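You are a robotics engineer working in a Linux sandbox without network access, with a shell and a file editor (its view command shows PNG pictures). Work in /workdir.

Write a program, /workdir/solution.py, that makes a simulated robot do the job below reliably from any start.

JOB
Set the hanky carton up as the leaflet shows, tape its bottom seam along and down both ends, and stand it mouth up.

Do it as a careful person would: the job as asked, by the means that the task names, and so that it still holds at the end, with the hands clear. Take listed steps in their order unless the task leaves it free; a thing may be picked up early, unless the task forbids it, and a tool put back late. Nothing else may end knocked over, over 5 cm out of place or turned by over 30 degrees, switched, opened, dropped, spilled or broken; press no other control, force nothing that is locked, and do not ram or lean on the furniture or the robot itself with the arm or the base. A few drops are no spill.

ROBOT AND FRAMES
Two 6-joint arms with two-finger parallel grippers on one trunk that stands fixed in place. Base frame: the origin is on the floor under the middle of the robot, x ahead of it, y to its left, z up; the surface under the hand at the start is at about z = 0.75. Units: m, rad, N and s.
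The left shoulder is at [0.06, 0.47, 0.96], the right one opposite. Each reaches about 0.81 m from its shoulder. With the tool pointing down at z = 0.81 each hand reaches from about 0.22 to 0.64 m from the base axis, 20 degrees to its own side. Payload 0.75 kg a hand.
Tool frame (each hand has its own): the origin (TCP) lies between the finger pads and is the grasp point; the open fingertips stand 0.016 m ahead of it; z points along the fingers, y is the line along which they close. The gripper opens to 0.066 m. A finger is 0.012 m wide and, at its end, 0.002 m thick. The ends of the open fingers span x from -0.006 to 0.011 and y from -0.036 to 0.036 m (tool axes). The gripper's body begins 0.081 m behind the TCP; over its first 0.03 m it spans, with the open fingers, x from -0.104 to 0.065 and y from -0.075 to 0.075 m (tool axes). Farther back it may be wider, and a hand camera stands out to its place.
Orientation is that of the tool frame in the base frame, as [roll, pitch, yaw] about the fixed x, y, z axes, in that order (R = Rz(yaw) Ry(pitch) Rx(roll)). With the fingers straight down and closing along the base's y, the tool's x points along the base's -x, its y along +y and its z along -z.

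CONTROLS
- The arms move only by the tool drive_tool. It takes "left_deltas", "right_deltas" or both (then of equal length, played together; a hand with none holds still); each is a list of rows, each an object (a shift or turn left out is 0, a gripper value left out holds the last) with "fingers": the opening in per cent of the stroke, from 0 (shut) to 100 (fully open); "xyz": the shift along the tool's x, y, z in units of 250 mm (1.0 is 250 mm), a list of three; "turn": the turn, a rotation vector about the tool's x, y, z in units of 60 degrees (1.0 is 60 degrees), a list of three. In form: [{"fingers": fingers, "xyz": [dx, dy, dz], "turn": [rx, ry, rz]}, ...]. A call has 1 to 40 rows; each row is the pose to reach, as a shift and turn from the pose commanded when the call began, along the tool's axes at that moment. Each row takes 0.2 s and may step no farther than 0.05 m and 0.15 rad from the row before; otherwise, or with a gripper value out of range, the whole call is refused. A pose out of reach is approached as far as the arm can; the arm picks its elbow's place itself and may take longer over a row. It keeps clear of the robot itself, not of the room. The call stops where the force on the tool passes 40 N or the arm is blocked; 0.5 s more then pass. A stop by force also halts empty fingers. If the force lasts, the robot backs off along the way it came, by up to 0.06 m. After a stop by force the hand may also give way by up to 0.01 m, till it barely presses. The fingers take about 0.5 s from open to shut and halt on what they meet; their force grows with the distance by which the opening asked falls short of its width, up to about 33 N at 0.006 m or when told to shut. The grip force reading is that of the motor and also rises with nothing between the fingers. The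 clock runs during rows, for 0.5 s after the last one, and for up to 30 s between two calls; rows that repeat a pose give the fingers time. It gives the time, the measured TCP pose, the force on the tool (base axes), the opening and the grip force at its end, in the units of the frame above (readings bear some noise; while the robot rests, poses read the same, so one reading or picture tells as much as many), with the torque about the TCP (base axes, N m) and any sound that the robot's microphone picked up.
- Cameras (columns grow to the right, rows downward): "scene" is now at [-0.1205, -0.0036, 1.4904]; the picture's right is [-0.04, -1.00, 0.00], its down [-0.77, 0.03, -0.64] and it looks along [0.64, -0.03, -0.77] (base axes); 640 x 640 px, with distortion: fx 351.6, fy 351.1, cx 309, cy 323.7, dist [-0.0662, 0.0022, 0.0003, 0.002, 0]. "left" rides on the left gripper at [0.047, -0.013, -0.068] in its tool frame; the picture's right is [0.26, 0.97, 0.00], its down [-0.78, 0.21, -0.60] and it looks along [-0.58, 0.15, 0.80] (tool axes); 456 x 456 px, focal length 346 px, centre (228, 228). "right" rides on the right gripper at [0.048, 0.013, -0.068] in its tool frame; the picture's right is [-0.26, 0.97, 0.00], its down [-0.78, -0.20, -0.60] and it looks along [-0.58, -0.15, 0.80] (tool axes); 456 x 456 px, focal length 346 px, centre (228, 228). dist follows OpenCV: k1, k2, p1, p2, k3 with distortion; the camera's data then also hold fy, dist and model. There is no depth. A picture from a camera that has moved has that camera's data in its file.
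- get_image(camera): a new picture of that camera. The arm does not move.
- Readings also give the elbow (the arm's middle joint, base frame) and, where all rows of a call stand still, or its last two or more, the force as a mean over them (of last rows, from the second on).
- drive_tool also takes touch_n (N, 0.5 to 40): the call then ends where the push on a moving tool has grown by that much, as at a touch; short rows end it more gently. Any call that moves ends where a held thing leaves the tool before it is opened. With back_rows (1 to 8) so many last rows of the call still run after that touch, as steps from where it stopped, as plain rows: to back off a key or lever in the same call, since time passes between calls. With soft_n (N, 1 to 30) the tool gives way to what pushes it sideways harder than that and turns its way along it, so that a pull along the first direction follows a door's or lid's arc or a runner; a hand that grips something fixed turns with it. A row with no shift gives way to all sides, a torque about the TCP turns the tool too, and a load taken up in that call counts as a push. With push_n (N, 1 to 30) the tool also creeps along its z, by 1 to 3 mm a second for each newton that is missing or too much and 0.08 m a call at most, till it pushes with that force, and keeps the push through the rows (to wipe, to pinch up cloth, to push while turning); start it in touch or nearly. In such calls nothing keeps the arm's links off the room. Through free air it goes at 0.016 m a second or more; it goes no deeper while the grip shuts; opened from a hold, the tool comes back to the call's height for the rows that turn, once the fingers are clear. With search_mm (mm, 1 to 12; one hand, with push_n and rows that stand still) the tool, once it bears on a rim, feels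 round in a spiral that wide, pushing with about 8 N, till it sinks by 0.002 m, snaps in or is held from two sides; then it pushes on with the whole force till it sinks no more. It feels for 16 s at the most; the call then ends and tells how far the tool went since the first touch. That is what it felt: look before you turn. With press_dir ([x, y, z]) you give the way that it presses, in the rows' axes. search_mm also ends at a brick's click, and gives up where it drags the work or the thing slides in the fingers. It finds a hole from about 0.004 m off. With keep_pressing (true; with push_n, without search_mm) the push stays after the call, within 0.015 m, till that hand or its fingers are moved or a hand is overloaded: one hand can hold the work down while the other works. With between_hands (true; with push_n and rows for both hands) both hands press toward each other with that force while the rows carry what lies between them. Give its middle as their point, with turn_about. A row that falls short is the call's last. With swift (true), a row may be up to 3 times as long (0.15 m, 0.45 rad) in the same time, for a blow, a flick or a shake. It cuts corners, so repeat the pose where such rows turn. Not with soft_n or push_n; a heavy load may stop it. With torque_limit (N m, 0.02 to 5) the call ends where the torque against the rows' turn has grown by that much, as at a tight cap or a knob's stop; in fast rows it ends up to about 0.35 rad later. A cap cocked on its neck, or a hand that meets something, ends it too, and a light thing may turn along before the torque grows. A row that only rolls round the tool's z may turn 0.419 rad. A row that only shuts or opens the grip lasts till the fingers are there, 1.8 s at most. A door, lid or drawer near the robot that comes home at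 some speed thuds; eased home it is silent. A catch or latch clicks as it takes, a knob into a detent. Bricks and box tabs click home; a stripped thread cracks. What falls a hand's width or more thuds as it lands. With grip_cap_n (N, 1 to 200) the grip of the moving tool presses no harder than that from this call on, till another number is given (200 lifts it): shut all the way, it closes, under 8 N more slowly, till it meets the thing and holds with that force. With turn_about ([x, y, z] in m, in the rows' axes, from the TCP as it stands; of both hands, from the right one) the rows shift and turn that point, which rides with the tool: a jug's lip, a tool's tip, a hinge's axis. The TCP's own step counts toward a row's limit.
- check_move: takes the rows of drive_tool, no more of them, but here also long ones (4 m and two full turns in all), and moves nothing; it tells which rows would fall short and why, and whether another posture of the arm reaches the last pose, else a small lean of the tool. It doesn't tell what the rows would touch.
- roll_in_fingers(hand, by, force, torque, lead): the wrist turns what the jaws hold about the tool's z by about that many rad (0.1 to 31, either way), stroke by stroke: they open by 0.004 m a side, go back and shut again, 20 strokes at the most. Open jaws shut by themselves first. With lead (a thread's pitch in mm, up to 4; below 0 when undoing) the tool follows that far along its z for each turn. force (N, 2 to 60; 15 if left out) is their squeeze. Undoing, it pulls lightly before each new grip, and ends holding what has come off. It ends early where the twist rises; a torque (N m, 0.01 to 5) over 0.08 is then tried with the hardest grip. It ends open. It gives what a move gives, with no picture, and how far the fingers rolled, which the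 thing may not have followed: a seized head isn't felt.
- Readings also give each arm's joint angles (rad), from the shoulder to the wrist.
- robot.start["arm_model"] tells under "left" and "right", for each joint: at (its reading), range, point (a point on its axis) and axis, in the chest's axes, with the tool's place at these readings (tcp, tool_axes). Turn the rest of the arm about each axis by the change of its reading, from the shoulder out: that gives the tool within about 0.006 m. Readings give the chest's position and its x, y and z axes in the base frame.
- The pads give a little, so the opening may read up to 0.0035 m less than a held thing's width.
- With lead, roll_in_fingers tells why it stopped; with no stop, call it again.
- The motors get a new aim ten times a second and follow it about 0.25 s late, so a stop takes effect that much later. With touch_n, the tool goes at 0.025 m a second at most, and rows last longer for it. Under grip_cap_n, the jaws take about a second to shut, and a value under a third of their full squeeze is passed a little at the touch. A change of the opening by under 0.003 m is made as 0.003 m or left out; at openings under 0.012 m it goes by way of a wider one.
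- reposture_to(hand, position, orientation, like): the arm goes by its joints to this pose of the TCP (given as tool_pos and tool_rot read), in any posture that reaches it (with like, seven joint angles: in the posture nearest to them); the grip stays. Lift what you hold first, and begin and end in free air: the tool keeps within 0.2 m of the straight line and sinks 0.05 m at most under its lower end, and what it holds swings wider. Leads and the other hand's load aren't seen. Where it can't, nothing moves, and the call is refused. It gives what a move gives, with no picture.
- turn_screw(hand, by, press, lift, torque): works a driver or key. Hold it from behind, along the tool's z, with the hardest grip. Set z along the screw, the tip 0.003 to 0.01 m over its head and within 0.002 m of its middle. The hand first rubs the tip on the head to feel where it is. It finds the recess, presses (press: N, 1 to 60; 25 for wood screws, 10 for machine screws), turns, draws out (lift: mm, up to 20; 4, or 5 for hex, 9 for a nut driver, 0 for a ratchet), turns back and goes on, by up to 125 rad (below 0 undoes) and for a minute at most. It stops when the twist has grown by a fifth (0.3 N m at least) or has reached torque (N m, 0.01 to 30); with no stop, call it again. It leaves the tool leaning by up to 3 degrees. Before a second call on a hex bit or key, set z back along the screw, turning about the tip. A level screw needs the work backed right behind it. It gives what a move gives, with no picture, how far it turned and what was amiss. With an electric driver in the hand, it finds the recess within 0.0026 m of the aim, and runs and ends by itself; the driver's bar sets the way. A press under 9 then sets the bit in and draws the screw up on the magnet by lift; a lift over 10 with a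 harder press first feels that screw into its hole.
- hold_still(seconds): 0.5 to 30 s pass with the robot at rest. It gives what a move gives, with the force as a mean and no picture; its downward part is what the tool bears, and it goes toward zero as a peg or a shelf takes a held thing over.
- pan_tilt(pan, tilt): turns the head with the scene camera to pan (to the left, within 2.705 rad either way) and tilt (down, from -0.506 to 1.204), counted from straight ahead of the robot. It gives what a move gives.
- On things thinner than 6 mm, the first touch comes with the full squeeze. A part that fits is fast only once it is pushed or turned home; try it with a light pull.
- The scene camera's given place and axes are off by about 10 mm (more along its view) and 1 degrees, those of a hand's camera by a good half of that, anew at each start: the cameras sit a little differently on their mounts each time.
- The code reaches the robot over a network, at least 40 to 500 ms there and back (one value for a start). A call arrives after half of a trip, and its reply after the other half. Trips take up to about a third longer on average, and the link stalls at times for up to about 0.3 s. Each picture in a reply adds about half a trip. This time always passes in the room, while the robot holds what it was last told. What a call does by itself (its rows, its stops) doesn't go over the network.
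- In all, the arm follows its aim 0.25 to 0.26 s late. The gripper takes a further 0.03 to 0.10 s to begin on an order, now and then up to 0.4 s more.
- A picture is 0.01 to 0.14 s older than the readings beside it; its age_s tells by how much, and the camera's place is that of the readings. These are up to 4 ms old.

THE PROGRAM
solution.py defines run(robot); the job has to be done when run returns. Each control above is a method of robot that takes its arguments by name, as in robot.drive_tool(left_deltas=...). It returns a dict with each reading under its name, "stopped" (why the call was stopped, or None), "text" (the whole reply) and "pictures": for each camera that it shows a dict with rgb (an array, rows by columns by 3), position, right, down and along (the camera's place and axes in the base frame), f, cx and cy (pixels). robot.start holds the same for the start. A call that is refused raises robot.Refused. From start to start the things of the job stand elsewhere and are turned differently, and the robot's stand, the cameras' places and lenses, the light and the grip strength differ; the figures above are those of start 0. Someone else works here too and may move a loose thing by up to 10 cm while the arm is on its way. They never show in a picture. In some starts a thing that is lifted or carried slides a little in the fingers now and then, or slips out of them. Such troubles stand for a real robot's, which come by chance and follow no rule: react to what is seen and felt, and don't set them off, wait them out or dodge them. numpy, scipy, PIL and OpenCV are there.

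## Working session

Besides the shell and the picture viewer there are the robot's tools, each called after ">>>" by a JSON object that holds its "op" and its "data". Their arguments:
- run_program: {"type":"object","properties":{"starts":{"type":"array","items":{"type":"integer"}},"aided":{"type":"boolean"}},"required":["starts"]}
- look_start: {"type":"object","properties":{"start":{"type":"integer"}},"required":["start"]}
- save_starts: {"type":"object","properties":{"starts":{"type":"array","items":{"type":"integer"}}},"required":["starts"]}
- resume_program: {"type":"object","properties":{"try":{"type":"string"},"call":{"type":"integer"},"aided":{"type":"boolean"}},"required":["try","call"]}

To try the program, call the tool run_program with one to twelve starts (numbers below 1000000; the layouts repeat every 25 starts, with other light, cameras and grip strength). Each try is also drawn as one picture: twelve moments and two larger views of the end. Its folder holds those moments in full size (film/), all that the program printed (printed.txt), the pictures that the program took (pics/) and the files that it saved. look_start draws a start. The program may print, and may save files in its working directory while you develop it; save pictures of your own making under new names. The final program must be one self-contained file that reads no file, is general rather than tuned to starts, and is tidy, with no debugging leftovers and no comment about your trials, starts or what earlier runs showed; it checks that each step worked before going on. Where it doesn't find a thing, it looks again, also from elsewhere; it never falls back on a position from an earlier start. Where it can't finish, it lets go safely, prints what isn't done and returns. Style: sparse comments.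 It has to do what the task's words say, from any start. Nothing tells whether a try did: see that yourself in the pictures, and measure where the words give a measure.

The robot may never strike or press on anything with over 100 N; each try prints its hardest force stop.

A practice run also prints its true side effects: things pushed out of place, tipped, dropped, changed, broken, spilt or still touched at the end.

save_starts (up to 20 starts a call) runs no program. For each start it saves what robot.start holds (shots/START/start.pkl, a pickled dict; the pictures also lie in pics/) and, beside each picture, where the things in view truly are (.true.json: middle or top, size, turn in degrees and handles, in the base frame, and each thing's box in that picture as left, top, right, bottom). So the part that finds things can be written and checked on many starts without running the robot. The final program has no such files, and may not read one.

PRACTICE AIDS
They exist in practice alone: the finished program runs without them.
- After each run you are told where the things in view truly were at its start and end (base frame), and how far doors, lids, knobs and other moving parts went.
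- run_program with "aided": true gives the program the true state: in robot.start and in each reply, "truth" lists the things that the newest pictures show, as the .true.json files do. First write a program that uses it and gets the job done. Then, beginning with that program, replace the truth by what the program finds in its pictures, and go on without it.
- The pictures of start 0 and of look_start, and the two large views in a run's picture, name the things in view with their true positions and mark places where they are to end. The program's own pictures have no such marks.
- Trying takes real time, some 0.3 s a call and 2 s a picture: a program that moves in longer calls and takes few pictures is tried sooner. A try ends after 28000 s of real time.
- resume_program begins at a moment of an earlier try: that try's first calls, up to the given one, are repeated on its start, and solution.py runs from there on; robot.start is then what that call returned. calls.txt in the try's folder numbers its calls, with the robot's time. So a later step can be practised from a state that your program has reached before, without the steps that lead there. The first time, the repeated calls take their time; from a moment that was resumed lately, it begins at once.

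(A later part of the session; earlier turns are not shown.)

```bash
cd /workdir; cat f/00_head.py f/10_rig.py
```

```text
import itertools
import re

import cv2
import numpy as np
from scipy.ndimage import map_coordinates, maximum_filter
from scipy.optimize import minimize
from scipy.sparse import coo_matrix
from scipy.sparse.csgraph import connected_components
from scipy.spatial.transform import Rotation

X, Y, Z = np.eye(3)
HANDS = ('left', 'right')
SIDE = {'left': -1, 'right': 1}
TABLE = 0.75
OPEN = 0.066
TIP = 0.016
LONG, SHORT, HIGH, FLAP = 0.21, 0.14, 0.11, 0.07
LID = TABLE + FLAP + HIGH + 0.003
FLAT_TOP = TABLE + 0.0115
SHOULDER = {'left': np.array([0.06, 0.47, 0.96]), 'right': np.array([0.06, -0.47, 0.96])}
LIMITS = np.array([[-3.05, 3.05], [-1.81, 1.22], [0.2, 3.1], [-3.05, 3.05], [-1.83, 2.19], [-3.05, 3.05]])
CHAIN = ((2, (0, 0, 0)), (1, (0.06, 0, 0.3)), (1, (0, 0, 0.2)), (2, (0, 0, 0.1)), (1, (0, 0, 0.105)), (2, (0, 0, 0.095)))
STIFFNESS = np.array([80, 110, 110, 52, 100, 11])
FRICTION, SAG = np.radians([[0.1, 0.75, 0.4, 0.22, 0.25, 0.25], [0, -0.37, -0.12, 0, 0, 0]])
rad = np.radians
norm = np.linalg.norm


class Trouble(Exception):
    pass


# ---------------------------------------------------------------- geometry

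def unit(v):
    return np.asarray(v, float) / norm(v)


def rot(v):
    return cv2.Rodrigues(np.array(v, float))[0]


def rvec(R):
    return Rotation.from_matrix(R).as_rotvec()


def wrap(a):
    return (a + np.pi) % (2 * np.pi) - np.pi


def heading(a):
    return np.array([np.cos(a), np.sin(a), 0])


def azimuth(v):
    return np.arctan2(v[1], v[0])


def frame(z, x):
    z = unit(z)
    x = unit(x - z * (z @ x))
    return np.array([x, np.cross(z, x), z]).T


def block(*ranges):
    return np.array(list(itertools.product(*ranges)))


def tool(tip, R, point=(0, 0, TIP)):
    return tip - R @ point, R


def stands(old, new, n):
    """Steps from one stand to another; a stand is a middle and a level axis."""
    turn = wrap(azimuth(new[1]) - azimuth(old[1]))
    return [(old[0] + t * (new[0] - old[0]), rot(Z * turn * t) @ old[1]) for t in np.linspace(0, 1, n + 1)[1:]]


def fk(hand, q):
    p, R, points, axes = SHOULDER[hand], np.eye(3), [], []
    for (axis, link), angle in zip(CHAIN, q):
        a = Z * SIDE[hand] if axis == 2 else Y
        points.append(p)
        axes.append(R @ a)
        R = R @ rot(a * angle)
        p = p + R @ link
    return p, R, np.c_[np.cross(axes, p - np.array(points)), axes].T


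def postures(hand, p, R):
    """Both wrist solutions for a tool pose, and the reach that is left."""
    s, upper, crook = SIDE[hand], np.hypot(0.06, 0.3), np.arctan2(0.06, 0.3)
    w = p - 0.2 * R[:, 2] - SHOULDER[hand]
    bend = np.arccos(np.clip((w @ w - upper ** 2 - 0.09) / (0.6 * upper), -1, 1))
    waist = azimuth(w)
    lift = np.arctan2(np.hypot(w[0], w[1]), w[2]) - np.arctan2(0.3 * np.sin(bend), upper + 0.3 * np.cos(bend)) - crook
    M = (rot(Z * waist) @ rot(Y * (lift + bend + crook))).T @ R
    a, b, c = s * np.arctan2(M[1, 2], M[0, 2]), np.arccos(np.clip(M[2, 2], -1, 1)), s * np.arctan2(M[2, 1], -M[2, 0])
    arm = [s * waist, lift, bend + crook]
    return np.array([arm + [a, b, c], arm + [wrap(a + np.pi), -b, wrap(c + np.pi)]]), upper + 0.3 - norm(w)


def ik(hand, p, R, near):
    return min(postures(hand, p, R)[0], key=lambda q: np.abs(wrap(q - near))[3:] @ [3, 1, 1])


def allowed(q, margin=0.08):
    return np.all(q > LIMITS[:, 0] + margin) and np.all(q < LIMITS[:, 1] - margin)


def posture(hand, pose, bend):
    """The joints for a pose, with the wrist bent to the given side if its range allows."""
    return max(postures(hand, *pose)[0], key=lambda q: 2 * allowed(q, 0.03) + (bend * q[4] > 0))


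def between(a, b, step=0.04, turn=0.12, n=None):
    shift, spin = b[0] - a[0], rvec(b[1] @ a[1].T)
    n = n or int(max(1, np.ceil(norm(shift) / step), np.ceil(norm(spin) / turn)))
    return [(a[0] + shift * k / n, rot(spin * k / n) @ a[1]) for k in range(1, n + 1)]


# ---------------------------------------------------------------- cameras

class View:
    """A picture with its camera; R's columns are right, down and along."""

    def __init__(self, data, name, q=None):
        self.name, self.q, self.rgb = name, q, np.asarray(data['rgb'], np.uint8)
        self.K = np.array([[data['f'], 0, data['cx'] - 0.5], [0, data.get('fy', data['f']), data['cy'] - 0.5], [0, 0, 1]])
        self.dist = np.array(data.get('dist', np.zeros(5)), float)
        self.p = self.told_p = np.array(data['position'], float)
        self.R = self.told_R = Rotation.from_matrix(np.array([data[k] for k in ('right', 'down', 'along')]).T).as_matrix()

    def correct(self, error):
        p, R = self.told_p, self.told_R
        if self.q is not None:
            p0, R0, _ = fk(self.name, self.q)
            p1, R1, _ = fk(self.name, self.q + error[6:])
            p, R = p1 + R1 @ R0.T @ (p - p0), R1 @ R0.T @ R
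        self.p, self.R = p + R @ error[:3], R @ rot(error[3:6])
        return self

    def local_rays(self, uv):
        xy = cv2.undistortPoints(np.array(uv, float).reshape(-1, 1, 2), self.K, self.dist)[:, 0]
        rays = np.c_[xy, np.ones(len(xy))]
        return rays / norm(rays, axis=1, keepdims=True)

    def project(self, points):
        d = (np.asarray(points) - self.p) @ self.R
        depth = np.maximum(d[..., 2], 0.4 * norm(d, axis=-1))
        x, y = d[..., 0] / depth, d[..., 1] / depth
        k1, k2, p1, p2, k3 = self.dist
        r = x * x + y * y
        s = 1 + r * (k1 + r * (k2 + r * k3))
        x, y = x * s + 2 * p1 * x * y + p2 * (r + 2 * x * x), y * s + p1 * (r + 2 * y * y) + 2 * p2 * x * y
        uv = np.stack([self.K[0, 0] * x + self.K[0, 2], self.K[1, 1] * y + self.K[1, 2]], -1)
        return np.where((depth == d[..., 2])[..., None], uv, -1e4)


def finger_mask(views):
    """True where a hand's own open fingers don't hide the room."""
    bright = np.percentile([v.rgb.max(2) for v in views], 75, axis=0)
    return cv2.erode((bright > 0.62 * np.median(bright)).astype(np.uint8), np.ones((15, 15)))


def features(view, mask):
    grey = cv2.GaussianBlur(cv2.cvtColor(view.rgb, cv2.COLOR_RGB2GRAY), (0, 0), 0.6)
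    grey = np.clip(grey * (200 / np.percentile(grey, 95)), 0, 255).astype(np.uint8)
    points, codes = cv2.SIFT_create(1500, contrastThreshold=0.015).detectAndCompute(grey, mask)
    if len(points) < 2:
        return np.zeros((0, 3)), None
    return view.local_rays(np.array([k.pt for k in points]) - 0.25), np.sqrt(codes / codes.sum(1, keepdims=True))


def tracks(views):
    """Spots seen in several views: for each sighting its view, its spot and its ray."""
    masks = {h: finger_mask([v for v in views if v.name == h]) for h in HANDS}
    found = [features(v, masks.get(v.name)) for v in views]
    first = np.cumsum([0] + [len(rays) for rays, _ in found])
    links = [np.zeros((2, 0), int)]
    for i, j in itertools.combinations([k for k, f in enumerate(found) if len(f[0]) > 20], 2):
        likeness = found[i][1] @ found[j][1].T
        second, best = np.sqrt(np.maximum(2 - 2 * np.partition(likeness, -2, axis=1)[:, -2:], 0)).T
        a = np.flatnonzero(best < 0.75 * second)
        b = likeness.argmax(1)[a]
        if len(a) >= 12:
            u, w = found[i][0][a], found[j][0][b]
            _, good = cv2.findEssentialMat(u[:, :2] / u[:, 2:], w[:, :2] / w[:, 2:], np.eye(3), cv2.RANSAC, 0.999, 0.003)
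            if good is not None and np.count_nonzero(good) >= 10:
                links.append(np.array([a + first[i], b + first[j]])[:, good.ravel() > 0])
    links = np.hstack(links)
    spot = connected_components(coo_matrix((np.ones(links.shape[1]), links), (first[-1],) * 2), directed=False)[1]
    view = np.repeat(np.arange(len(views)), np.diff(first))
    _, which, count = np.unique(spot * len(views) + view, return_inverse=True, return_counts=True)
    keep = count[which] == 1
    keep &= np.bincount(spot, keep)[spot] >= 3
    return view[keep], np.unique(spot[keep], return_inverse=True)[1], np.vstack([f[0] for f in found])[keep]


def fit_errors(views):
    """Joint offsets and camera mount errors that make all views of the room agree."""
    view, spot, local = tracks(views)
    gather = coo_matrix((np.ones(len(spot)), (spot, np.arange(len(spot))))).tocsr()
    mount = [0.005] * 3 + [0.008] * 3
    spread = np.r_[np.tile(mount + [0.025, 0.005, 0.005, 0.06, 0.035, 0.04], 2), [0.01] * 3 + [0.02] * 3]
    split = lambda x: {'left': x[:12], 'right': x[12:24], 'scene': x[24:]}

    def misses(x, weight):
        for v in views:
            v.correct(split(x)[v.name])
        eyes = np.array([v.p for v in views])[view]
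        rays = np.einsum('nij,nj->ni', np.array([v.R for v in views])[view], local)
        M = (np.eye(3) - rays[:, :, None] * rays[:, None]) * weight[:, None, None]
        A = (gather @ M.reshape(-1, 9)).reshape(-1, 3, 3) + 1e-9 * np.eye(3)
        d = np.linalg.solve(A, (gather @ np.einsum('nij,nj->ni', M, eyes))[..., None])[spot, :, 0] - eyes
        far = np.maximum((d * rays).sum(1), 0.01)
        return 350 * np.cross(rays, d) / far[:, None], far, eyes[:, 2] + d[:, 2] - FLAT_TOP

    x, weight = np.zeros(30), np.ones(len(spot))
    for scale in np.maximum(25 * 0.72 ** np.arange(18), 0.6):
        for _ in range(2):
            e, far, height = misses(x, weight)
            trust = (far > 0.08) / (1 + (e ** 2).sum(1) / scale ** 2) + 1e-6
            weight = trust / np.maximum(far, 0.08) ** 2
        flat = np.abs(height) < 0.007
        flat = flat * trust / (1 + ((height - np.median(np.r_[0, height[flat]])) / 0.0015) ** 2)
        flat /= flat.sum() + 30
        e, *J = [np.r_[m.ravel(), flat @ z] for m, _, z in (misses(x + d, weight) for d in 1e-6 * np.eye(31, 30, -1))]
        J = (J - e).T / 1e-6
        weighted = J.T * np.r_[np.repeat(trust, 3) / (2 * scale) ** 2, (scale < 3) / 0.0003 ** 2]
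        H = weighted @ J + np.diag(spread ** -2)
        x = x - np.linalg.solve(H, weighted @ e + x / spread ** 2)
    agree = np.bincount(view, norm(misses(x, weight)[0], axis=1) < 1, len(views))
    return split(x), agree, split(np.sqrt(np.diag(np.linalg.inv(H))))


# ---------------------------------------------------------------- the robot

SURVEY = {'left': [[0.4, 0.3, 1.4, 0.6, 1.4, 0.3], [0.8, -0.1, 2.2, 1.0, 0.5, 0.1], [0.8, -0.4, 2.3, -0.9, 0.4, 0.6],
                   [0.9, 0.1, 1.4, -1.0, 1.6, -0.2], [1.2, -0.1, 2.0, -1.1, 1.2, -0.9], [1.0, 0.0, 1.6, -0.9, 0.9, -1.9],
                   [0.5, -0.8, 2.3, -0.5, 0.4, -2.4], [0.2, 0.0, 1.4, 0.9, 1.7, -0.4]],
          'right': [[1.1, -0.4, 2.2, -0.4, 0.6, 1.4], [0.9, -0.05, 2.1, -0.3, 0.6, 1.0], [1.0, 0.0, 1.8, -1.1, 0.9, -1.9],
                    [0.2, -0.9, 2.4, 0.0, 0.4, -1.6], [0.3, 0.4, 1.3, 0.6, 1.6, -0.6], [0.7, -0.1, 2.3, 2.1, 0.7, -0.8],
                    [0.5, 0.4, 2.0, 2.3, 1.4, -0.4], [0.1, 0.2, 2.5, 2.1, 1.2, 0.4]]}
PARKED = np.array([0.15, -0.05, 1.45, 0.3, 1.5, 0.0])
DECKS = np.array([[0.18, 0.83], [0.205, 0.8]])
HAND_PARTS = [block((-0.003, 0.003), (-0.036, 0.036), (0, TIP)), block((-0.037, 0.022), (-0.076, 0.076), (-0.08, -0.105)),
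              block((-0.115, -0.03), (-0.022, 0.022), (-0.095, -0.145)), block((0.02, 0.062), (-0.026, 0.026), (-0.07, -0.09)),
              block((-0.03, 0.03), (-0.03, 0.03), (-0.1, -0.2))]
HULL = np.vstack(HAND_PARTS)
EMPTY = (0, np.zeros(3), TIP * Z)


def displaced(hand, pose, q, offsets):
    p0, R0, _ = fk(hand, q)
    p1, R1, _ = fk(hand, q + offsets)
    return pose[0] + p1 - p0, R1 @ R0.T @ pose[1]


def joint_step(hand, q, shift, spin):
    J = fk(hand, q)[2] * np.c_[[1, 1, 1, 0.2, 0.2, 0.2]]
    return J.T @ np.linalg.solve(J @ J.T + 3e-4 * np.eye(6), np.r_[shift, 0.2 * spin])


def camera_at(hand, eye, target):
    """The tool pose that puts a hand's camera at eye, looking at target, with the fingers above it."""
    s = SIDE[hand]
    lens = frame([-0.58, -0.15 * s, 0.8], X)
    R = frame(np.subtract(target, eye), -Z + 0.3 * unit(SHOULDER[hand] - eye)) @ lens.T
    return eye - R @ [0.047, 0.013 * s, -0.068], R


def off_trunk(p, R):
    """The room between a hand and the robot's own base."""
    return ((p + HULL @ R.T)[:, None, [0, 2]] - DECKS).max(2).min()


def reachable(poses, margin=0.012, room=0.004):
    return all(left > margin and any(map(allowed, qs)) and off_trunk(*poses[h]) > room
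               for h, (qs, left) in ((h, postures(h, *pose)) for h, pose in poses.items()))


def thinned(hand, path):
    """Tool poses along a fine joint path, one for each row."""
    poses, out, last = [fk(hand, q)[:2] for q in path], [], 0
    for k in range(1, len(path) - 1):
        a, b = poses[last], poses[k + 1]
        if norm(b[0] - a[0]) > 0.04 or norm(rvec(b[1] @ a[1].T)) > 0.13 or np.abs(path[k + 1] - path[last]).max() > 0.18:
            out.append(poses[k])
            last = k
    return out + poses[-1:]


class Rig:
    """Both arms, moved and read in true base coordinates."""

    def __init__(self, robot):
        self.robot, self.reply = robot, robot.start
        self.error = {'left': np.zeros(12), 'right': np.zeros(12), 'scene': np.zeros(6)}
        self.sent = {h: self.told(h) for h in HANDS}
        self.aim, self.trim, self.push, self.drag = {}, {}, {}, {}
        self.load = {h: EMPTY for h in HANDS}
        self.heard = []
        self.relax(*HANDS)

    def told(self, hand):
        return np.array(self.reply[hand + '_tool_pos']), Rotation.from_euler('xyz', self.reply[hand + '_tool_rot']).as_matrix()

    def told_joints(self, hand):
        return np.delete(self.reply[hand + '_joint angles'], 2)

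    def joints(self, hand):
        return self.told_joints(hand) + self.error[hand][6:]

    def pose(self, hand):
        return displaced(hand, self.told(hand), self.told_joints(hand), self.error[hand][6:])

    def force(self, hand):
        return np.array(self.reply[hand + '_force'])

    def width(self, hand):
        return self.reply[hand + '_width']

    def look(self, camera):
        data = self.robot.get_image(camera=camera)['pictures'][camera]
        return View(data, camera, self.told_joints(camera) if camera in HANDS else None).correct(self.error[camera])

    def wait(self, seconds):
        self.reply = self.robot.hold_still(seconds=seconds)

    def drive(self, paths, grip=None, push=None, **options):
        """Plays a list of poses for each hand while its push changes to the given force."""
        n, told = max(map(len, paths.values())), {}
        for h, path in paths.items():
            forces = np.linspace(self.push[h], (push or {}).get(h, np.zeros(3)), n + 1)[1:]
            last, told[h], self.push[h] = ik(h, *self.aim[h], self.joints(h)), [self.sent[h]], forces[-1]
            for pose, force in zip(path + path[-1:] * (n - len(path)), forces):
                q = ik(h, *pose, last)
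                self.drag[h] = np.clip(self.drag[h] + wrap(q - last) / 0.006, -1, 1)
                self.trim[h] = self.trim[h] * np.exp(-norm(fk(h, last)[0] - pose[0]) / 0.05)
                weight, middle, nose = self.load[h]
                wrench = np.r_[force + weight * Z, np.cross(pose[1] @ nose, force) + np.cross(pose[1] @ middle, weight * Z)]
                lead = self.trim[h] + SAG + FRICTION * self.drag[h] + wrench @ fk(h, q)[2] / STIFFNESS
                told[h].append(displaced(h, pose, q, lead - self.error[h][6:]))
                last = q
        rows = {h: [] for h in paths}
        for k in range(n):
            parts = max(len(between(*told[h][k:k + 2], 0.048, 0.145)) for h in paths)
            for h in paths:
                rows[h] += between(*told[h][k:k + 2], n=parts)
        for k in range(0, len(next(iter(rows.values()))), 40):
            self.send({h: r[k:k + 40] for h, r in rows.items()}, grip, options)
        self.aim.update({h: path[-1] for h, path in paths.items()})

    def send(self, rows, grip, options):
        deltas = {}
        for h, poses in rows.items():
            p0, R0 = self.sent[h]
            width = grip.get(h) if isinstance(grip, dict) else grip
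            fingers = {} if width is None else {'fingers': float(np.clip(100 * width / OPEN, 0, 100))}
            deltas[h + '_deltas'] = [{'xyz': ((p - p0) @ R0 / 0.25).tolist(), 'turn': (rvec(R0.T @ R) / rad(60)).tolist(), **fingers}
                                     for p, R in poses]
        self.reply = self.robot.drive_tool(**deltas, **options)
        text = self.reply['text']
        self.heard += re.findall(r'\w+', ' '.join(re.findall('heard: (.*)', text)))
        self.sent.update({h: poses[-1] for h, poses in rows.items()})
        if self.reply['stopped'] or 'out of reach' in text:
            self.sent.update({h: self.told(h) for h in rows})
            self.relax(*rows)
            raise Trouble(self.reply['stopped'] or 'a pose is out of reach')

    def move(self, ways, grip=None, step=0.04, passes=0, **options):
        """Straight moves through the given poses, the hands in step; the soft joints' lag is trimmed out, except along a push."""
        ways = {h: [self.aim[h]] + (w if isinstance(w, list) else [w]) for h, w in ways.items()}
        paths = {h: [] for h in ways}
        for k in range(max(map(len, ways.values())) - 1):
            legs = {h: (w[min(k, len(w) - 1)], w[min(k + 1, len(w) - 1)]) for h, w in ways.items()}
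            n = max(len(between(*leg, step)) for leg in legs.values())
            for h, leg in legs.items():
                paths[h] += between(*leg, n=n)
        for _ in range(passes + 1):
            self.drive(paths, grip, **options)
            worst = 0
            for h in ways:
                (p, R), force = self.pose(h), self.push[h]
                lag = self.aim[h][0] - p
                lag -= force * (lag @ force) / (force @ force + 1e-6)
                change = joint_step(h, self.joints(h), lag, rvec(self.aim[h][1] @ R.T))
                self.drag[h] = np.clip(self.drag[h] + change / 0.01, -1, 1)
                self.trim[h], worst = np.clip(self.trim[h] + 0.7 * change, -0.05, 0.05), max(worst, norm(lag))
            if worst < 0.002:
                break
            paths = {h: [self.aim[h]] for h in ways}

    def by(self, hand, shift):
        return self.aim[hand][0] + shift, self.aim[hand][1]

    def relax(self, *hands):
        for h in hands:
            self.aim[h], self.push[h] = self.pose(h), np.zeros(3)
            self.trim[h], self.drag[h] = np.zeros((2, 6))

    def grip(self, hand, width, **options):
        self.reply = self.robot.drive_tool(**{hand + '_deltas': [{'fingers': 100 * width / OPEN}]}, **options)
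        return self.width(hand)

    def swing(self, goals, grip=None, via=None, bend=1):
        """Free moves to postures or poses: the wrist goes by its joints, the tool along a line through the via points."""
        paths, ends = {}, {}
        for h, goal in goals.items():
            start = ik(h, *self.aim[h], self.joints(h))
            ends[h] = posture(h, goal, bend) if isinstance(goal, tuple) else np.array(goal, float)
            line = np.array([self.aim[h][0], *(via or {}).get(h, []), fk(h, ends[h])[0]])
            gone = np.r_[0, np.cumsum(norm(np.diff(line, axis=0), axis=1) + 1e-6)]
            q, fine = start, [start]
            for t in np.linspace(0, 1, 161)[1:-1]:
                q = np.r_[q[:3], (start + t * (ends[h] - start))[3:]]
                for _ in range(2):
                    p, _, J = fk(h, q)
                    J = J[:3, :3]
                    q[:3] += J.T @ np.linalg.solve(J @ J.T + 1e-4 * np.eye(3), [np.interp(t * gone[-1], gone, c) for c in line.T] - p)
                fine.append(q)
            paths[h], self.trim[h] = thinned(h, fine + [ends[h]]), np.zeros(6)
        self.drive(paths, grip)
        for h, q in ends.items():
            if np.abs(self.joints(h) - q).max() > 0.6 or norm(self.pose(h)[0] - paths[h][-1][0]) > 0.04:
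                self.reposture(h, q)

    def reposture(self, hand, q):
        told = q - self.error[hand][6:]
        p, R, _ = fk(hand, told)
        self.reply = self.robot.reposture_to(hand=hand, position=p.tolist(), like=np.insert(told, 2, 0).tolist(),
                                             orientation=Rotation.from_matrix(R).as_euler('xyz').tolist())
        self.sent[hand], self.aim[hand], self.trim[hand] = (p, R), fk(hand, q)[:2], np.zeros(6)

    def park(self, *hands):
        self.swing({h: PARKED for h in hands}, via={h: [np.r_[self.aim[h][0][:2], max(1.06, self.aim[h][0][2])]] for h in hands})

    def calibrate(self):
        self.reply = self.robot.pan_tilt(pan=-0.1, tilt=0.9)
        views = []
        for left, right in zip(*SURVEY.values()):
            self.swing({'left': left, 'right': right}, OPEN)
            views += [self.look(h) for h in HANDS]
        self.park(*HANDS)
        views.append(self.look('scene'))
        self.error, agree, doubt = fit_errors(views)
        self.relax(*HANDS)
        return views
```

```bash
cd /workdir; cat f/20_sight.py; cat ev.py lib.py
```

```text
# ---------------------------------------------------------------- fitting outlines to pictures

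DIRECTIONS = 12


def arm_mask(view, joints):
    """True where the arms may hide the room."""
    mask = np.zeros(view.rgb.shape[:2], np.uint8)
    for hand, q in joints.items():
        p, R, _ = fk(hand, q)
        parts = [p + part @ R.T for part in HAND_PARTS + [np.r_[HAND_PARTS[0], block((-0.02, 0.02), (-0.055, 0.055), (-0.06, -0.08))]]]
        links = np.array([fk(hand, q[:k])[0] for k in (2, 4)])
        parts += [t * links[0] + (1 - t) * links[1] + block(*[(-0.03, 0.03)] * 3) for t in np.linspace(0, 1, 12) if view.name != hand]
        for uv in map(view.project, parts):
            if uv.min() > -1e4:
                cv2.fillConvexPoly(mask, cv2.convexHull(uv.astype(np.int32)), 1)
    return cv2.dilate(mask, np.ones((5, 5)))


def tones(rgb):
    """Brightness, warmth and greenness on a log scale."""
    mix = np.array([[0.33, 0.33, 0.33], [1.2, 0, -1.2], [-0.8, 1.6, -0.8]], np.float32)
    return np.log(rgb.astype(np.float32) + 0.12 * float(np.percentile(rgb, 90))) @ mix.T


class Sight:
    """How surely a picture shows an edge, by direction and pixel: sharp for fitting, soft for searching."""

    def __init__(self, view, hidden, layers, least=0.04):
        self.view, self.hidden = view, hidden
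        y, x = np.mgrid[-7:8, -7:8]
        power = []
        for a in np.arange(DIRECTIONS) * np.pi / DIRECTIONS:
            along, across = x * np.cos(a) + y * np.sin(a), y * np.cos(a) - x * np.sin(a)
            kernel = across * np.exp(-0.5 * ((along / 2.6) ** 2 + (across / 0.85) ** 2))
            power.append((cv2.filter2D(layers, -1, 2 * kernel / np.abs(kernel).sum()).reshape(*hidden.shape, -1) ** 2).sum(2))
        noise = 9 * np.median(np.array(power)[:, ::3, ::3]) + least ** 2
        self.sharp, self.soft = [], []
        for k, p in enumerate(power):
            a = k * np.pi / DIRECTIONS
            sides = [cv2.warpAffine(p, np.array([[1, 0, -s * np.sin(a)], [0, 1, s * np.cos(a)]]), p.shape[::-1]) for s in (1, -1)]
            edge = (p >= np.maximum(*sides)) * p / (p + noise + 4 * power[k - DIRECTIONS // 2]) * (hidden == 0)
            edge = edge.astype(np.float32) * max(abs(np.sin(a)), abs(np.cos(a))) ** -1
            clutter = cv2.GaussianBlur(edge, (0, 0), 7)
            self.sharp.append(2.8 * (cv2.GaussianBlur(edge, (0, 0), 1.0) - clutter))
            self.soft.append(8 * (cv2.GaussianBlur(edge, (0, 0), 2.4) - clutter))
        self.sharp, self.soft = np.array(self.sharp + self.sharp[:1]), np.array(self.soft + self.soft[:1])

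    def match(self, strokes, soft=False, order=1):
        """The length of edge, in pixels, that is found along short strokes (..., n, 2, 3)."""
        uv = self.view.project(strokes)
        middle, d = (uv[..., 0, :] + uv[..., 1, :]) / 2, uv[..., 1, :] - uv[..., 0, :]
        where = [np.arctan2(d[..., 1], d[..., 0]) % np.pi * DIRECTIONS / np.pi, middle[..., 1], middle[..., 0]]
        return (map_coordinates(self.soft if soft else self.sharp, where, order=order) * np.hypot(d[..., 0], d[..., 1])).sum(-1)

    def share(self, strokes):
        """How much of an outline's part in plain view is found, and how much of it is in plain view."""
        uv = self.view.project(strokes)
        length = norm(uv[:, 1] - uv[:, 0], axis=1) * (uv.min((1, 2)) > -1e4)
        clear = length @ map_coordinates(1 - self.hidden, uv.mean(1).T[::-1], order=0)
        return self.match(strokes) / (clear + 20), clear / (length.sum() + 1)

    def search(self, strokes_at, spots, yaws, keep=6):
        """The best few stands (x, y, yaw) of an outline on a grid of spots (rows, columns, 3)."""
        scores = np.array([self.match(strokes_at(yaw) + spots[:, :, None, None], True, 0) for yaw in yaws])
        peaks = np.argwhere(scores == maximum_filter(scores, 5))
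        peaks = sorted(peaks, key=lambda k: -scores[tuple(k)])[:keep]
        return [np.r_[spots[i, j, :2], yaws[k]] for k, i, j in peaks]

    def refine(self, strokes_of, start, steps, doubt=np.inf, soft=(True, False)):
        x = np.zeros(len(start))
        for blurred in soft:
            cost = lambda x: np.sum((x / doubt) ** 2) - self.match(strokes_of(start + x * steps), blurred)
            simplex = x + np.eye(len(x) + 1, len(x), -1) * (1 if blurred else 0.5)
            x = minimize(cost, x, method='Nelder-Mead', options={'initial_simplex': simplex, 'xatol': 0.03, 'fatol': 0.05}).x
        return start + x * steps


def grid(x, y, step):
    return np.stack(np.broadcast_arrays(np.arange(*x, step)[:, None], np.arange(*y, step), 0), -1)


def strokes_along(lines, step):
    strokes = []
    for line in lines:
        for a, b in zip(line, line[1:]):
            t = np.linspace(0, 1, int(norm(b - a) / step + 0.01) + 2)[:, None]
            strokes.append(np.stack([a + t[:-1] * (b - a), a + t[1:] * (b - a)], 1))
    return np.vstack(strokes)


def silhouettes(solids, eye):
    """The closed outlines of convex solids as seen from eye."""
    axes = frame(solids[0].mean(0) - eye, [0.3, 0.5, 0.7])
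    rays = [(solid - eye) @ axes for solid in solids]
    hulls = [cv2.convexHull((d[:, :2] / d[:, 2:]).astype(np.float32), returnPoints=False)[:, 0] for d in rays]
    return [solid[np.r_[hull, hull[0]]] for solid, hull in zip(solids, hulls)]


def in_view(strokes, sheets, eye):
    """Which strokes no rectangular sheet hides from eye."""
    points = strokes.mean(1)[:, None]
    origin, a, b = sheets[:, 0], sheets[:, 1] - sheets[:, 0], sheets[:, 3] - sheets[:, 0]
    normal, ray = np.cross(a, b), (eye - points) / norm(eye - points, axis=-1, keepdims=True)
    t = ((origin - points) * normal).sum(-1) / ((ray * normal).sum(-1) + 1e-12)
    hit = points + t[..., None] * ray - origin
    inside = [np.abs((hit * side).sum(-1) / (side * side).sum(-1) - 0.5) < 0.5 for side in (a, b)]
    return ~((t > 0.001) & inside[0] & inside[1]).any(1)


# ---------------------------------------------------------------- the carton and the gun

def carton_sheets(shear, flaps):
    """Walls, flaps and label in the carton's own axes: x along the long walls, y toward the mouth, z toward the label.
    The bottom flaps' angles go front, right, back, left."""
    long, short = 0.1065 * X, 0.0722 * np.array([np.cos(rad(shear)), 0, np.sin(rad(shear))])
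    corners, sheets = np.array([-long - short, long - short, long + short, short - long]), []
    for k, (a, b, angle) in enumerate(zip(corners, np.roll(corners, -1, 0), flaps)):
        along, half = unit(b - a), 0.0555 - 0.003 * (k % 2)
        sheets.append([a - half * Y, b - half * Y, b + half * Y, a + half * Y])
        a, b = a + 0.002 * along, b - 0.002 * along
        for hinge, reach in ((half * Y, FLAP * Y), (-half * Y, FLAP * (np.sin(rad(angle)) * np.cross(along, Y) - np.cos(rad(angle)) * Y))):
            sheets.append([a + hinge, a + hinge + reach, b + hinge + reach, b + hinge])
    label = short + block((-0.088, 0.012), (-0.0365, 0.0365), (0.002,))
    return np.array(sheets + [label[[0, 1, 3, 2]], label[[3, 2, 0, 1]]])


def carton_pose(rest, x):
    """The middle and the axes of a carton that lies, stands bottom up or stands mouth up at x = (x, y, yaw, shear)."""
    u = heading(x[2])
    mouth, height = {'lying': (np.cross(Z, u), 0.002 + 0.0722 * np.sin(rad(x[3]))), 'bottom up': (-Z, 0.1255), 'mouth up': (Z, 0.057)}[rest]
    return np.array([x[0], x[1], TABLE + height]), np.array([u, mouth, np.cross(u, mouth)]).T


def carton_strokes(rest, x, flaps, step, eye=None):
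    """The carton's edges; with an eye, also which of them it can see."""
    middle, axes = carton_pose(rest, x)
    sheets = middle + carton_sheets(x[3], flaps) @ axes.T
    strokes = strokes_along(sheets, step)
    return strokes if eye is None else (strokes, in_view(strokes, sheets, eye))


def fit_carton(sight, rest, shear, flaps, spots, yaws, folding):
    """Gives how well it is seen, (x, y, yaw, shear) and the flaps' angles; these are sought only while it is being folded."""
    eye, centre = sight.view.p, spots.mean((0, 1))

    def visible(x, flaps, step):
        strokes, shown = carton_strokes(rest, x, flaps, step, eye)
        return strokes[shown]

    def polish(x, flaps, **options):
        shown = carton_strokes(rest, x, flaps, 0.009, eye)[1]
        return sight.refine(lambda x: carton_strokes(rest, x, flaps, 0.009)[shown], x, [0.005, 0.005, 0.03, 3 * (shear > 5)], **options)

    def judged(x, flaps):
        return sight.match(visible(x, flaps, 0.009)), x, flaps

    stands = sight.search(lambda yaw: visible([*centre[:2], yaw, shear], flaps, 0.03) - centre, spots, yaws)
    fits = sorted((judged(polish(np.r_[stand, shear], flaps), flaps) for stand in stands), key=lambda fit: -fit[0])
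    _, x, flaps = fits[0]
    for _ in range(2 * folding):
        for k in range(4):
            flaps = max((judged(x, np.where(np.arange(4) == k, angle, flaps)) for angle in range(-15, 120 if k % 2 else 93, 3)),
                        key=lambda fit: fit[0])[2]
        x = polish(x, flaps)
    return sight.share(visible(x, flaps, 0.009)), x, flaps


def disc(x, y, r, *heights):
    return np.array([[x, y, z] + r * heading(a) for z in heights for a in np.arange(24) * np.pi / 12])


GUN_BLUE = [disc(0, 0, 0.036, 0.025), block((-0.188, -0.064), (-0.037, -0.015), (-0.016, 0.016))]
GUN_REST = [disc(0, 0, 0.053, -0.024, 0.024), disc(0, 0, 0.053, 0.024), disc(0.1055, -0.06, 0.012, -0.024, 0.024),
            np.array([[x, y, z] for x, y in ((-0.07, 0.025), (-0.07, -0.037), (0.115, -0.066), (0.03, 0.025)) for z in (-0.029, -0.026)])]
GUN_HEIGHT = TABLE + 0.029


def fit_lying_gun(sight, spots):
    """Finds the blue hub and handle; gives how well they are seen, and (x, y, yaw)."""
    def outline(x, step=0.008):
        origin, G = np.array([x[0], x[1], GUN_HEIGHT]), rot(Z * x[2])
        return origin, G, strokes_along(silhouettes(GUN_BLUE, (sight.view.p - origin) @ G), step)

    def placed(x, local):
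        return [x[0], x[1], GUN_HEIGHT] + local @ rot(Z * x[2]).T

    centre, fits = spots.mean((0, 1)), []
    for x in sight.search(lambda yaw: placed([0, 0, yaw], outline([*centre[:2], yaw], 0.025)[2]), spots, rad(np.arange(-180, 180, 8)), 3):
        local = outline(x)[2]
        x = sight.refine(lambda x: placed(x, local), x, [0.005, 0.005, 0.05])
        fits.append((sight.match(placed(x, local)), sight.share(placed(x, local)), x))
    return max(fits, key=lambda fit: fit[0])[1:]


def fit_held_gun(sight, origin, G):
    """Starts from where the gun should be; it may have turned between the fingers."""
    def moved(x):
        turned = G @ rot(x[3:])
        return origin + G @ (HANDLE + x[:3]) - turned @ HANDLE, turned

    def strokes(x):
        origin, turned = moved(x)
        return origin + local @ turned.T

    local = strokes_along(silhouettes(GUN_BLUE + GUN_REST, (sight.view.p - origin) @ G), 0.008)
    tries = block(np.arange(-0.016, 0.017, 0.004), (0,), np.arange(-0.012, 0.013, 0.004), (0,), rad(np.arange(-12, 31, 2)), (0,))
    x = tries[np.argmax(sight.match(np.array([strokes(x) for x in tries]), True, 0))]
    for soft in (True, False):
        local = strokes_along(silhouettes(GUN_BLUE + GUN_REST, (sight.view.p - moved(x)[0]) @ moved(x)[1]), 0.008)
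        x = sight.refine(strokes, x, [0.003] * 3 + [0.02] * 3, np.array([3, 0.3, 3, 0.5, 3, 0.5]), (soft,))
    return sight.share(strokes(x)), moved(x)
from lib import *
import time
def flaps_true(T): return np.array([T.get(f'hanky carton {n} bottom flap',{}).get('now',0) for n in ('front','right','back','left')])
def cases(runs,tags):
    for r in runs:
        last=None
        for v in tagged(r):
            if v.name=='scene' and v.tag in tags and 'hanky carton back wall' in v.T: yield v
def test(v,least=0.04,show=False):
    c,u,m,W=true_carton(v.T); yaw=azimuth(u); fl=flaps_true(v.T); rs=np.random.RandomState(v.n)
    if v.tag=='box' and (m[2]>-0.999 or W<60) or v.tag=='tube' and W<60: return
    t=time.time(); S=Sight(v,arm_mask(v,joints_of(v)),tones(v.rgb),least); g=c[:2]+rs.uniform(-0.08,0.08,2)
    sp=grid((g[0]-0.12,g[0]+0.12),(g[1]-0.12,g[1]+0.12),0.008); ys=yaw+rad(np.arange(-40,41,5)+rs.uniform(-20,20))
    if v.tag=='flat': r=fit_carton(S,'lying',2,np.zeros(4),grid((0.28,0.66),(-0.36,0.3),0.01),rad(np.arange(-180,180,5)),False); rest='lying'
    elif v.tag=='tube': r=fit_carton(S,'lying',86,np.zeros(4),sp,ys,False); rest='lying'
    elif v.tag=='box': r=fit_carton(S,'bottom up',87,np.array([0,27,54,90])[np.abs(fl[:,None]-[0,27,54,90]).argmin(1)],sp,ys,True); rest='bottom up'
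    else: r=fit_carton(S,'mouth up',89,np.full(4,90),sp,ys,False); rest='mouth up'
    (q,clear),x,f=r
    print(v.run,v.n,v.tag,f'q{q:.2f} c{clear:.2f} d{((x[:2]-c[:2])*1000).round(0)} yaw{np.degrees(wrap(x[2]-yaw)):.1f} W{x[3]-W:.0f}',(f-fl).round(0) if v.tag=='box' else '',f'{time.time()-t:.0f}s',flush=True)
    st,sh=carton_strokes(rest,x,f,0.03,v.p); return draw(v,c,125,400,st[sh])
if __name__=='__main__':
    ims=[test(v) for v in cases(sys.argv[1].split(','),sys.argv[2].split(','))]; save([i for i in ims if i is not None][:12],4)
import glob,pickle,sys
exec(''.join(open(f).read() for f in sorted(glob.glob('/workdir/f/[0-8]*.py'))))
np.set_printoptions(precision=3,suppress=True,linewidth=200)
def views(run):
    d=sorted(glob.glob('runs/*'))[-1] if run=='last' else glob.glob(f'runs/{run}*')[0]
    out=[]
    for n,vd,T,H in pickle.load(open(d+'/views.pkl','rb')):
        v=View.__new__(View); v.__dict__.update(vd); v.n,v.T,v.H=n,T,H; out.append(v)
    return out
def crop(v,P,r,S=500,lines=(),gain=None):
    x,y=v.project(np.array(P)); k=S/(2*r)
    M=np.array([[k,0,S/2-k*x],[0,k,S/2-k*y]])
    im=cv2.warpAffine(v.rgb,M,(S,S),flags=cv2.INTER_CUBIC)
    g=gain or 235/np.percentile(v.rgb,99)
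    im=(255*np.clip(im*g/255,0,1)**0.7).astype(np.uint8)
    for L in lines:
        uv=v.project(np.array(L))*k+M[:,2]
        cv2.polylines(im,[np.round(uv*16).astype(np.int32)],False,(255,0,0),1,cv2.LINE_AA,4)
    cv2.putText(im,str(v.n),(3,14),0,0.5,(255,255,0),1)
    return im
def save(ims,cols,f='v/a.png'):
    h=max(i.shape[0] for i in ims); w=max(i.shape[1] for i in ims)
    ims=[np.pad(i,((0,h-i.shape[0]),(0,w-i.shape[1]),(0,0))) for i in ims]
    while len(ims)%cols: ims.append(np.zeros_like(ims[0]))
    cv2.imwrite(f,np.vstack([np.hstack(ims[i:i+cols]) for i in range(0,len(ims),cols)])[...,::-1])
import json
def shot(n):
    st=pickle.load(open(f'shots/{n}/start.pkl','rb')); tr=json.load(open(glob.glob(f'shots/{n}/pics/*scene*.true.json')[0]))
    v=View(st['pictures']['scene'],'scene'); v.n=n; v.T={t['name']:t for t in (tr if isinstance(tr,list) else tr['things'])}; return v
def top(v,z=0.75,x=(0.15,0.85),y=(-0.6,0.5),px=0.003):
    xs,ys=np.arange(x[1],x[0],-px),np.arange(y[1],y[0],-px); P=np.stack(np.broadcast_arrays(xs[:,None],ys[None],z),-1)
    im=cv2.remap(v.rgb,v.project(P).astype(np.float32),None,cv2.INTER_LINEAR)
    return (255*np.clip(im*(235/np.percentile(v.rgb,99))/255,0,1)**0.7).astype(np.uint8)
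def upright(v,P,r,S):
    d=v.project(np.array(P)+0.01*Z)-v.project(np.array(P)); im=crop(v,P,r*1.45,int(S*1.45)); n=im.shape[0]
    M=cv2.getRotationMatrix2D((n/2,n/2),np.degrees(np.arctan2(d[0],-d[1])),1); M[:,2]-=(n-S)/2
    im=cv2.warpAffine(im,M,(S,S)); cv2.putText(im,str(v.n),(3,14),0,0.5,(255,255,0),1); return im
def truth(n):
    T={}
    for f in glob.glob(f'/workdir/shots/{n}/pics/*.true.json'):
        tr=json.load(open(f)); T.update({t['name']:t for t in (tr if isinstance(tr,list) else tr['things'])})
    return T
def flat_truth(T):
    if 'hanky carton' in T:
        t=T['hanky carton']; u=heading(rad(t['yaw'])); return np.array(t['centre'])+0.07*u,t['yaw']
    t=T['hanky carton back wall']; u=np.cross(-unit(t['axis']),Z); return np.array(t['centre'])-0.07*u,np.degrees(azimuth(u))
def tagged(run):
    d=glob.glob(f'runs/{run}*')[0]; sn=pickle.load(open(d+'/snap.pkl','rb')); tags=pickle.loads(sn[max(sn)])[4].get('tags',{})
    V=views(run)
    for v in V: v.tag=tags.get(v.n,''); v.run=d[5:]
    return V
def true_carton(T):
    t=T['hanky carton back wall']; v=-unit(t['axis']); u=unit(np.subtract(t['pivot'],t['centre'])); u=unit(u-v*(u@v)); n=np.cross(u,v)
    W=rad(180-t['now']); return np.array(t['centre'])-0.0715*(np.cos(W)*u+np.sin(W)*n),u,v,np.degrees(W)
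def joints_of(v):
    return {h:posture(h,v.H[h][0],1) for h in HANDS}
def draw(v,P,r,S,strokes,mask=None):
    w=View.__new__(View); w.__dict__.update(v.__dict__)
    if mask is not None: w.rgb=v.rgb.copy(); w.rgb[mask>0]=w.rgb[mask>0]*[0.6,0.6,0.6]+[0,0,60]
    return crop(w,P,r,S,[s for s in strokes])
```

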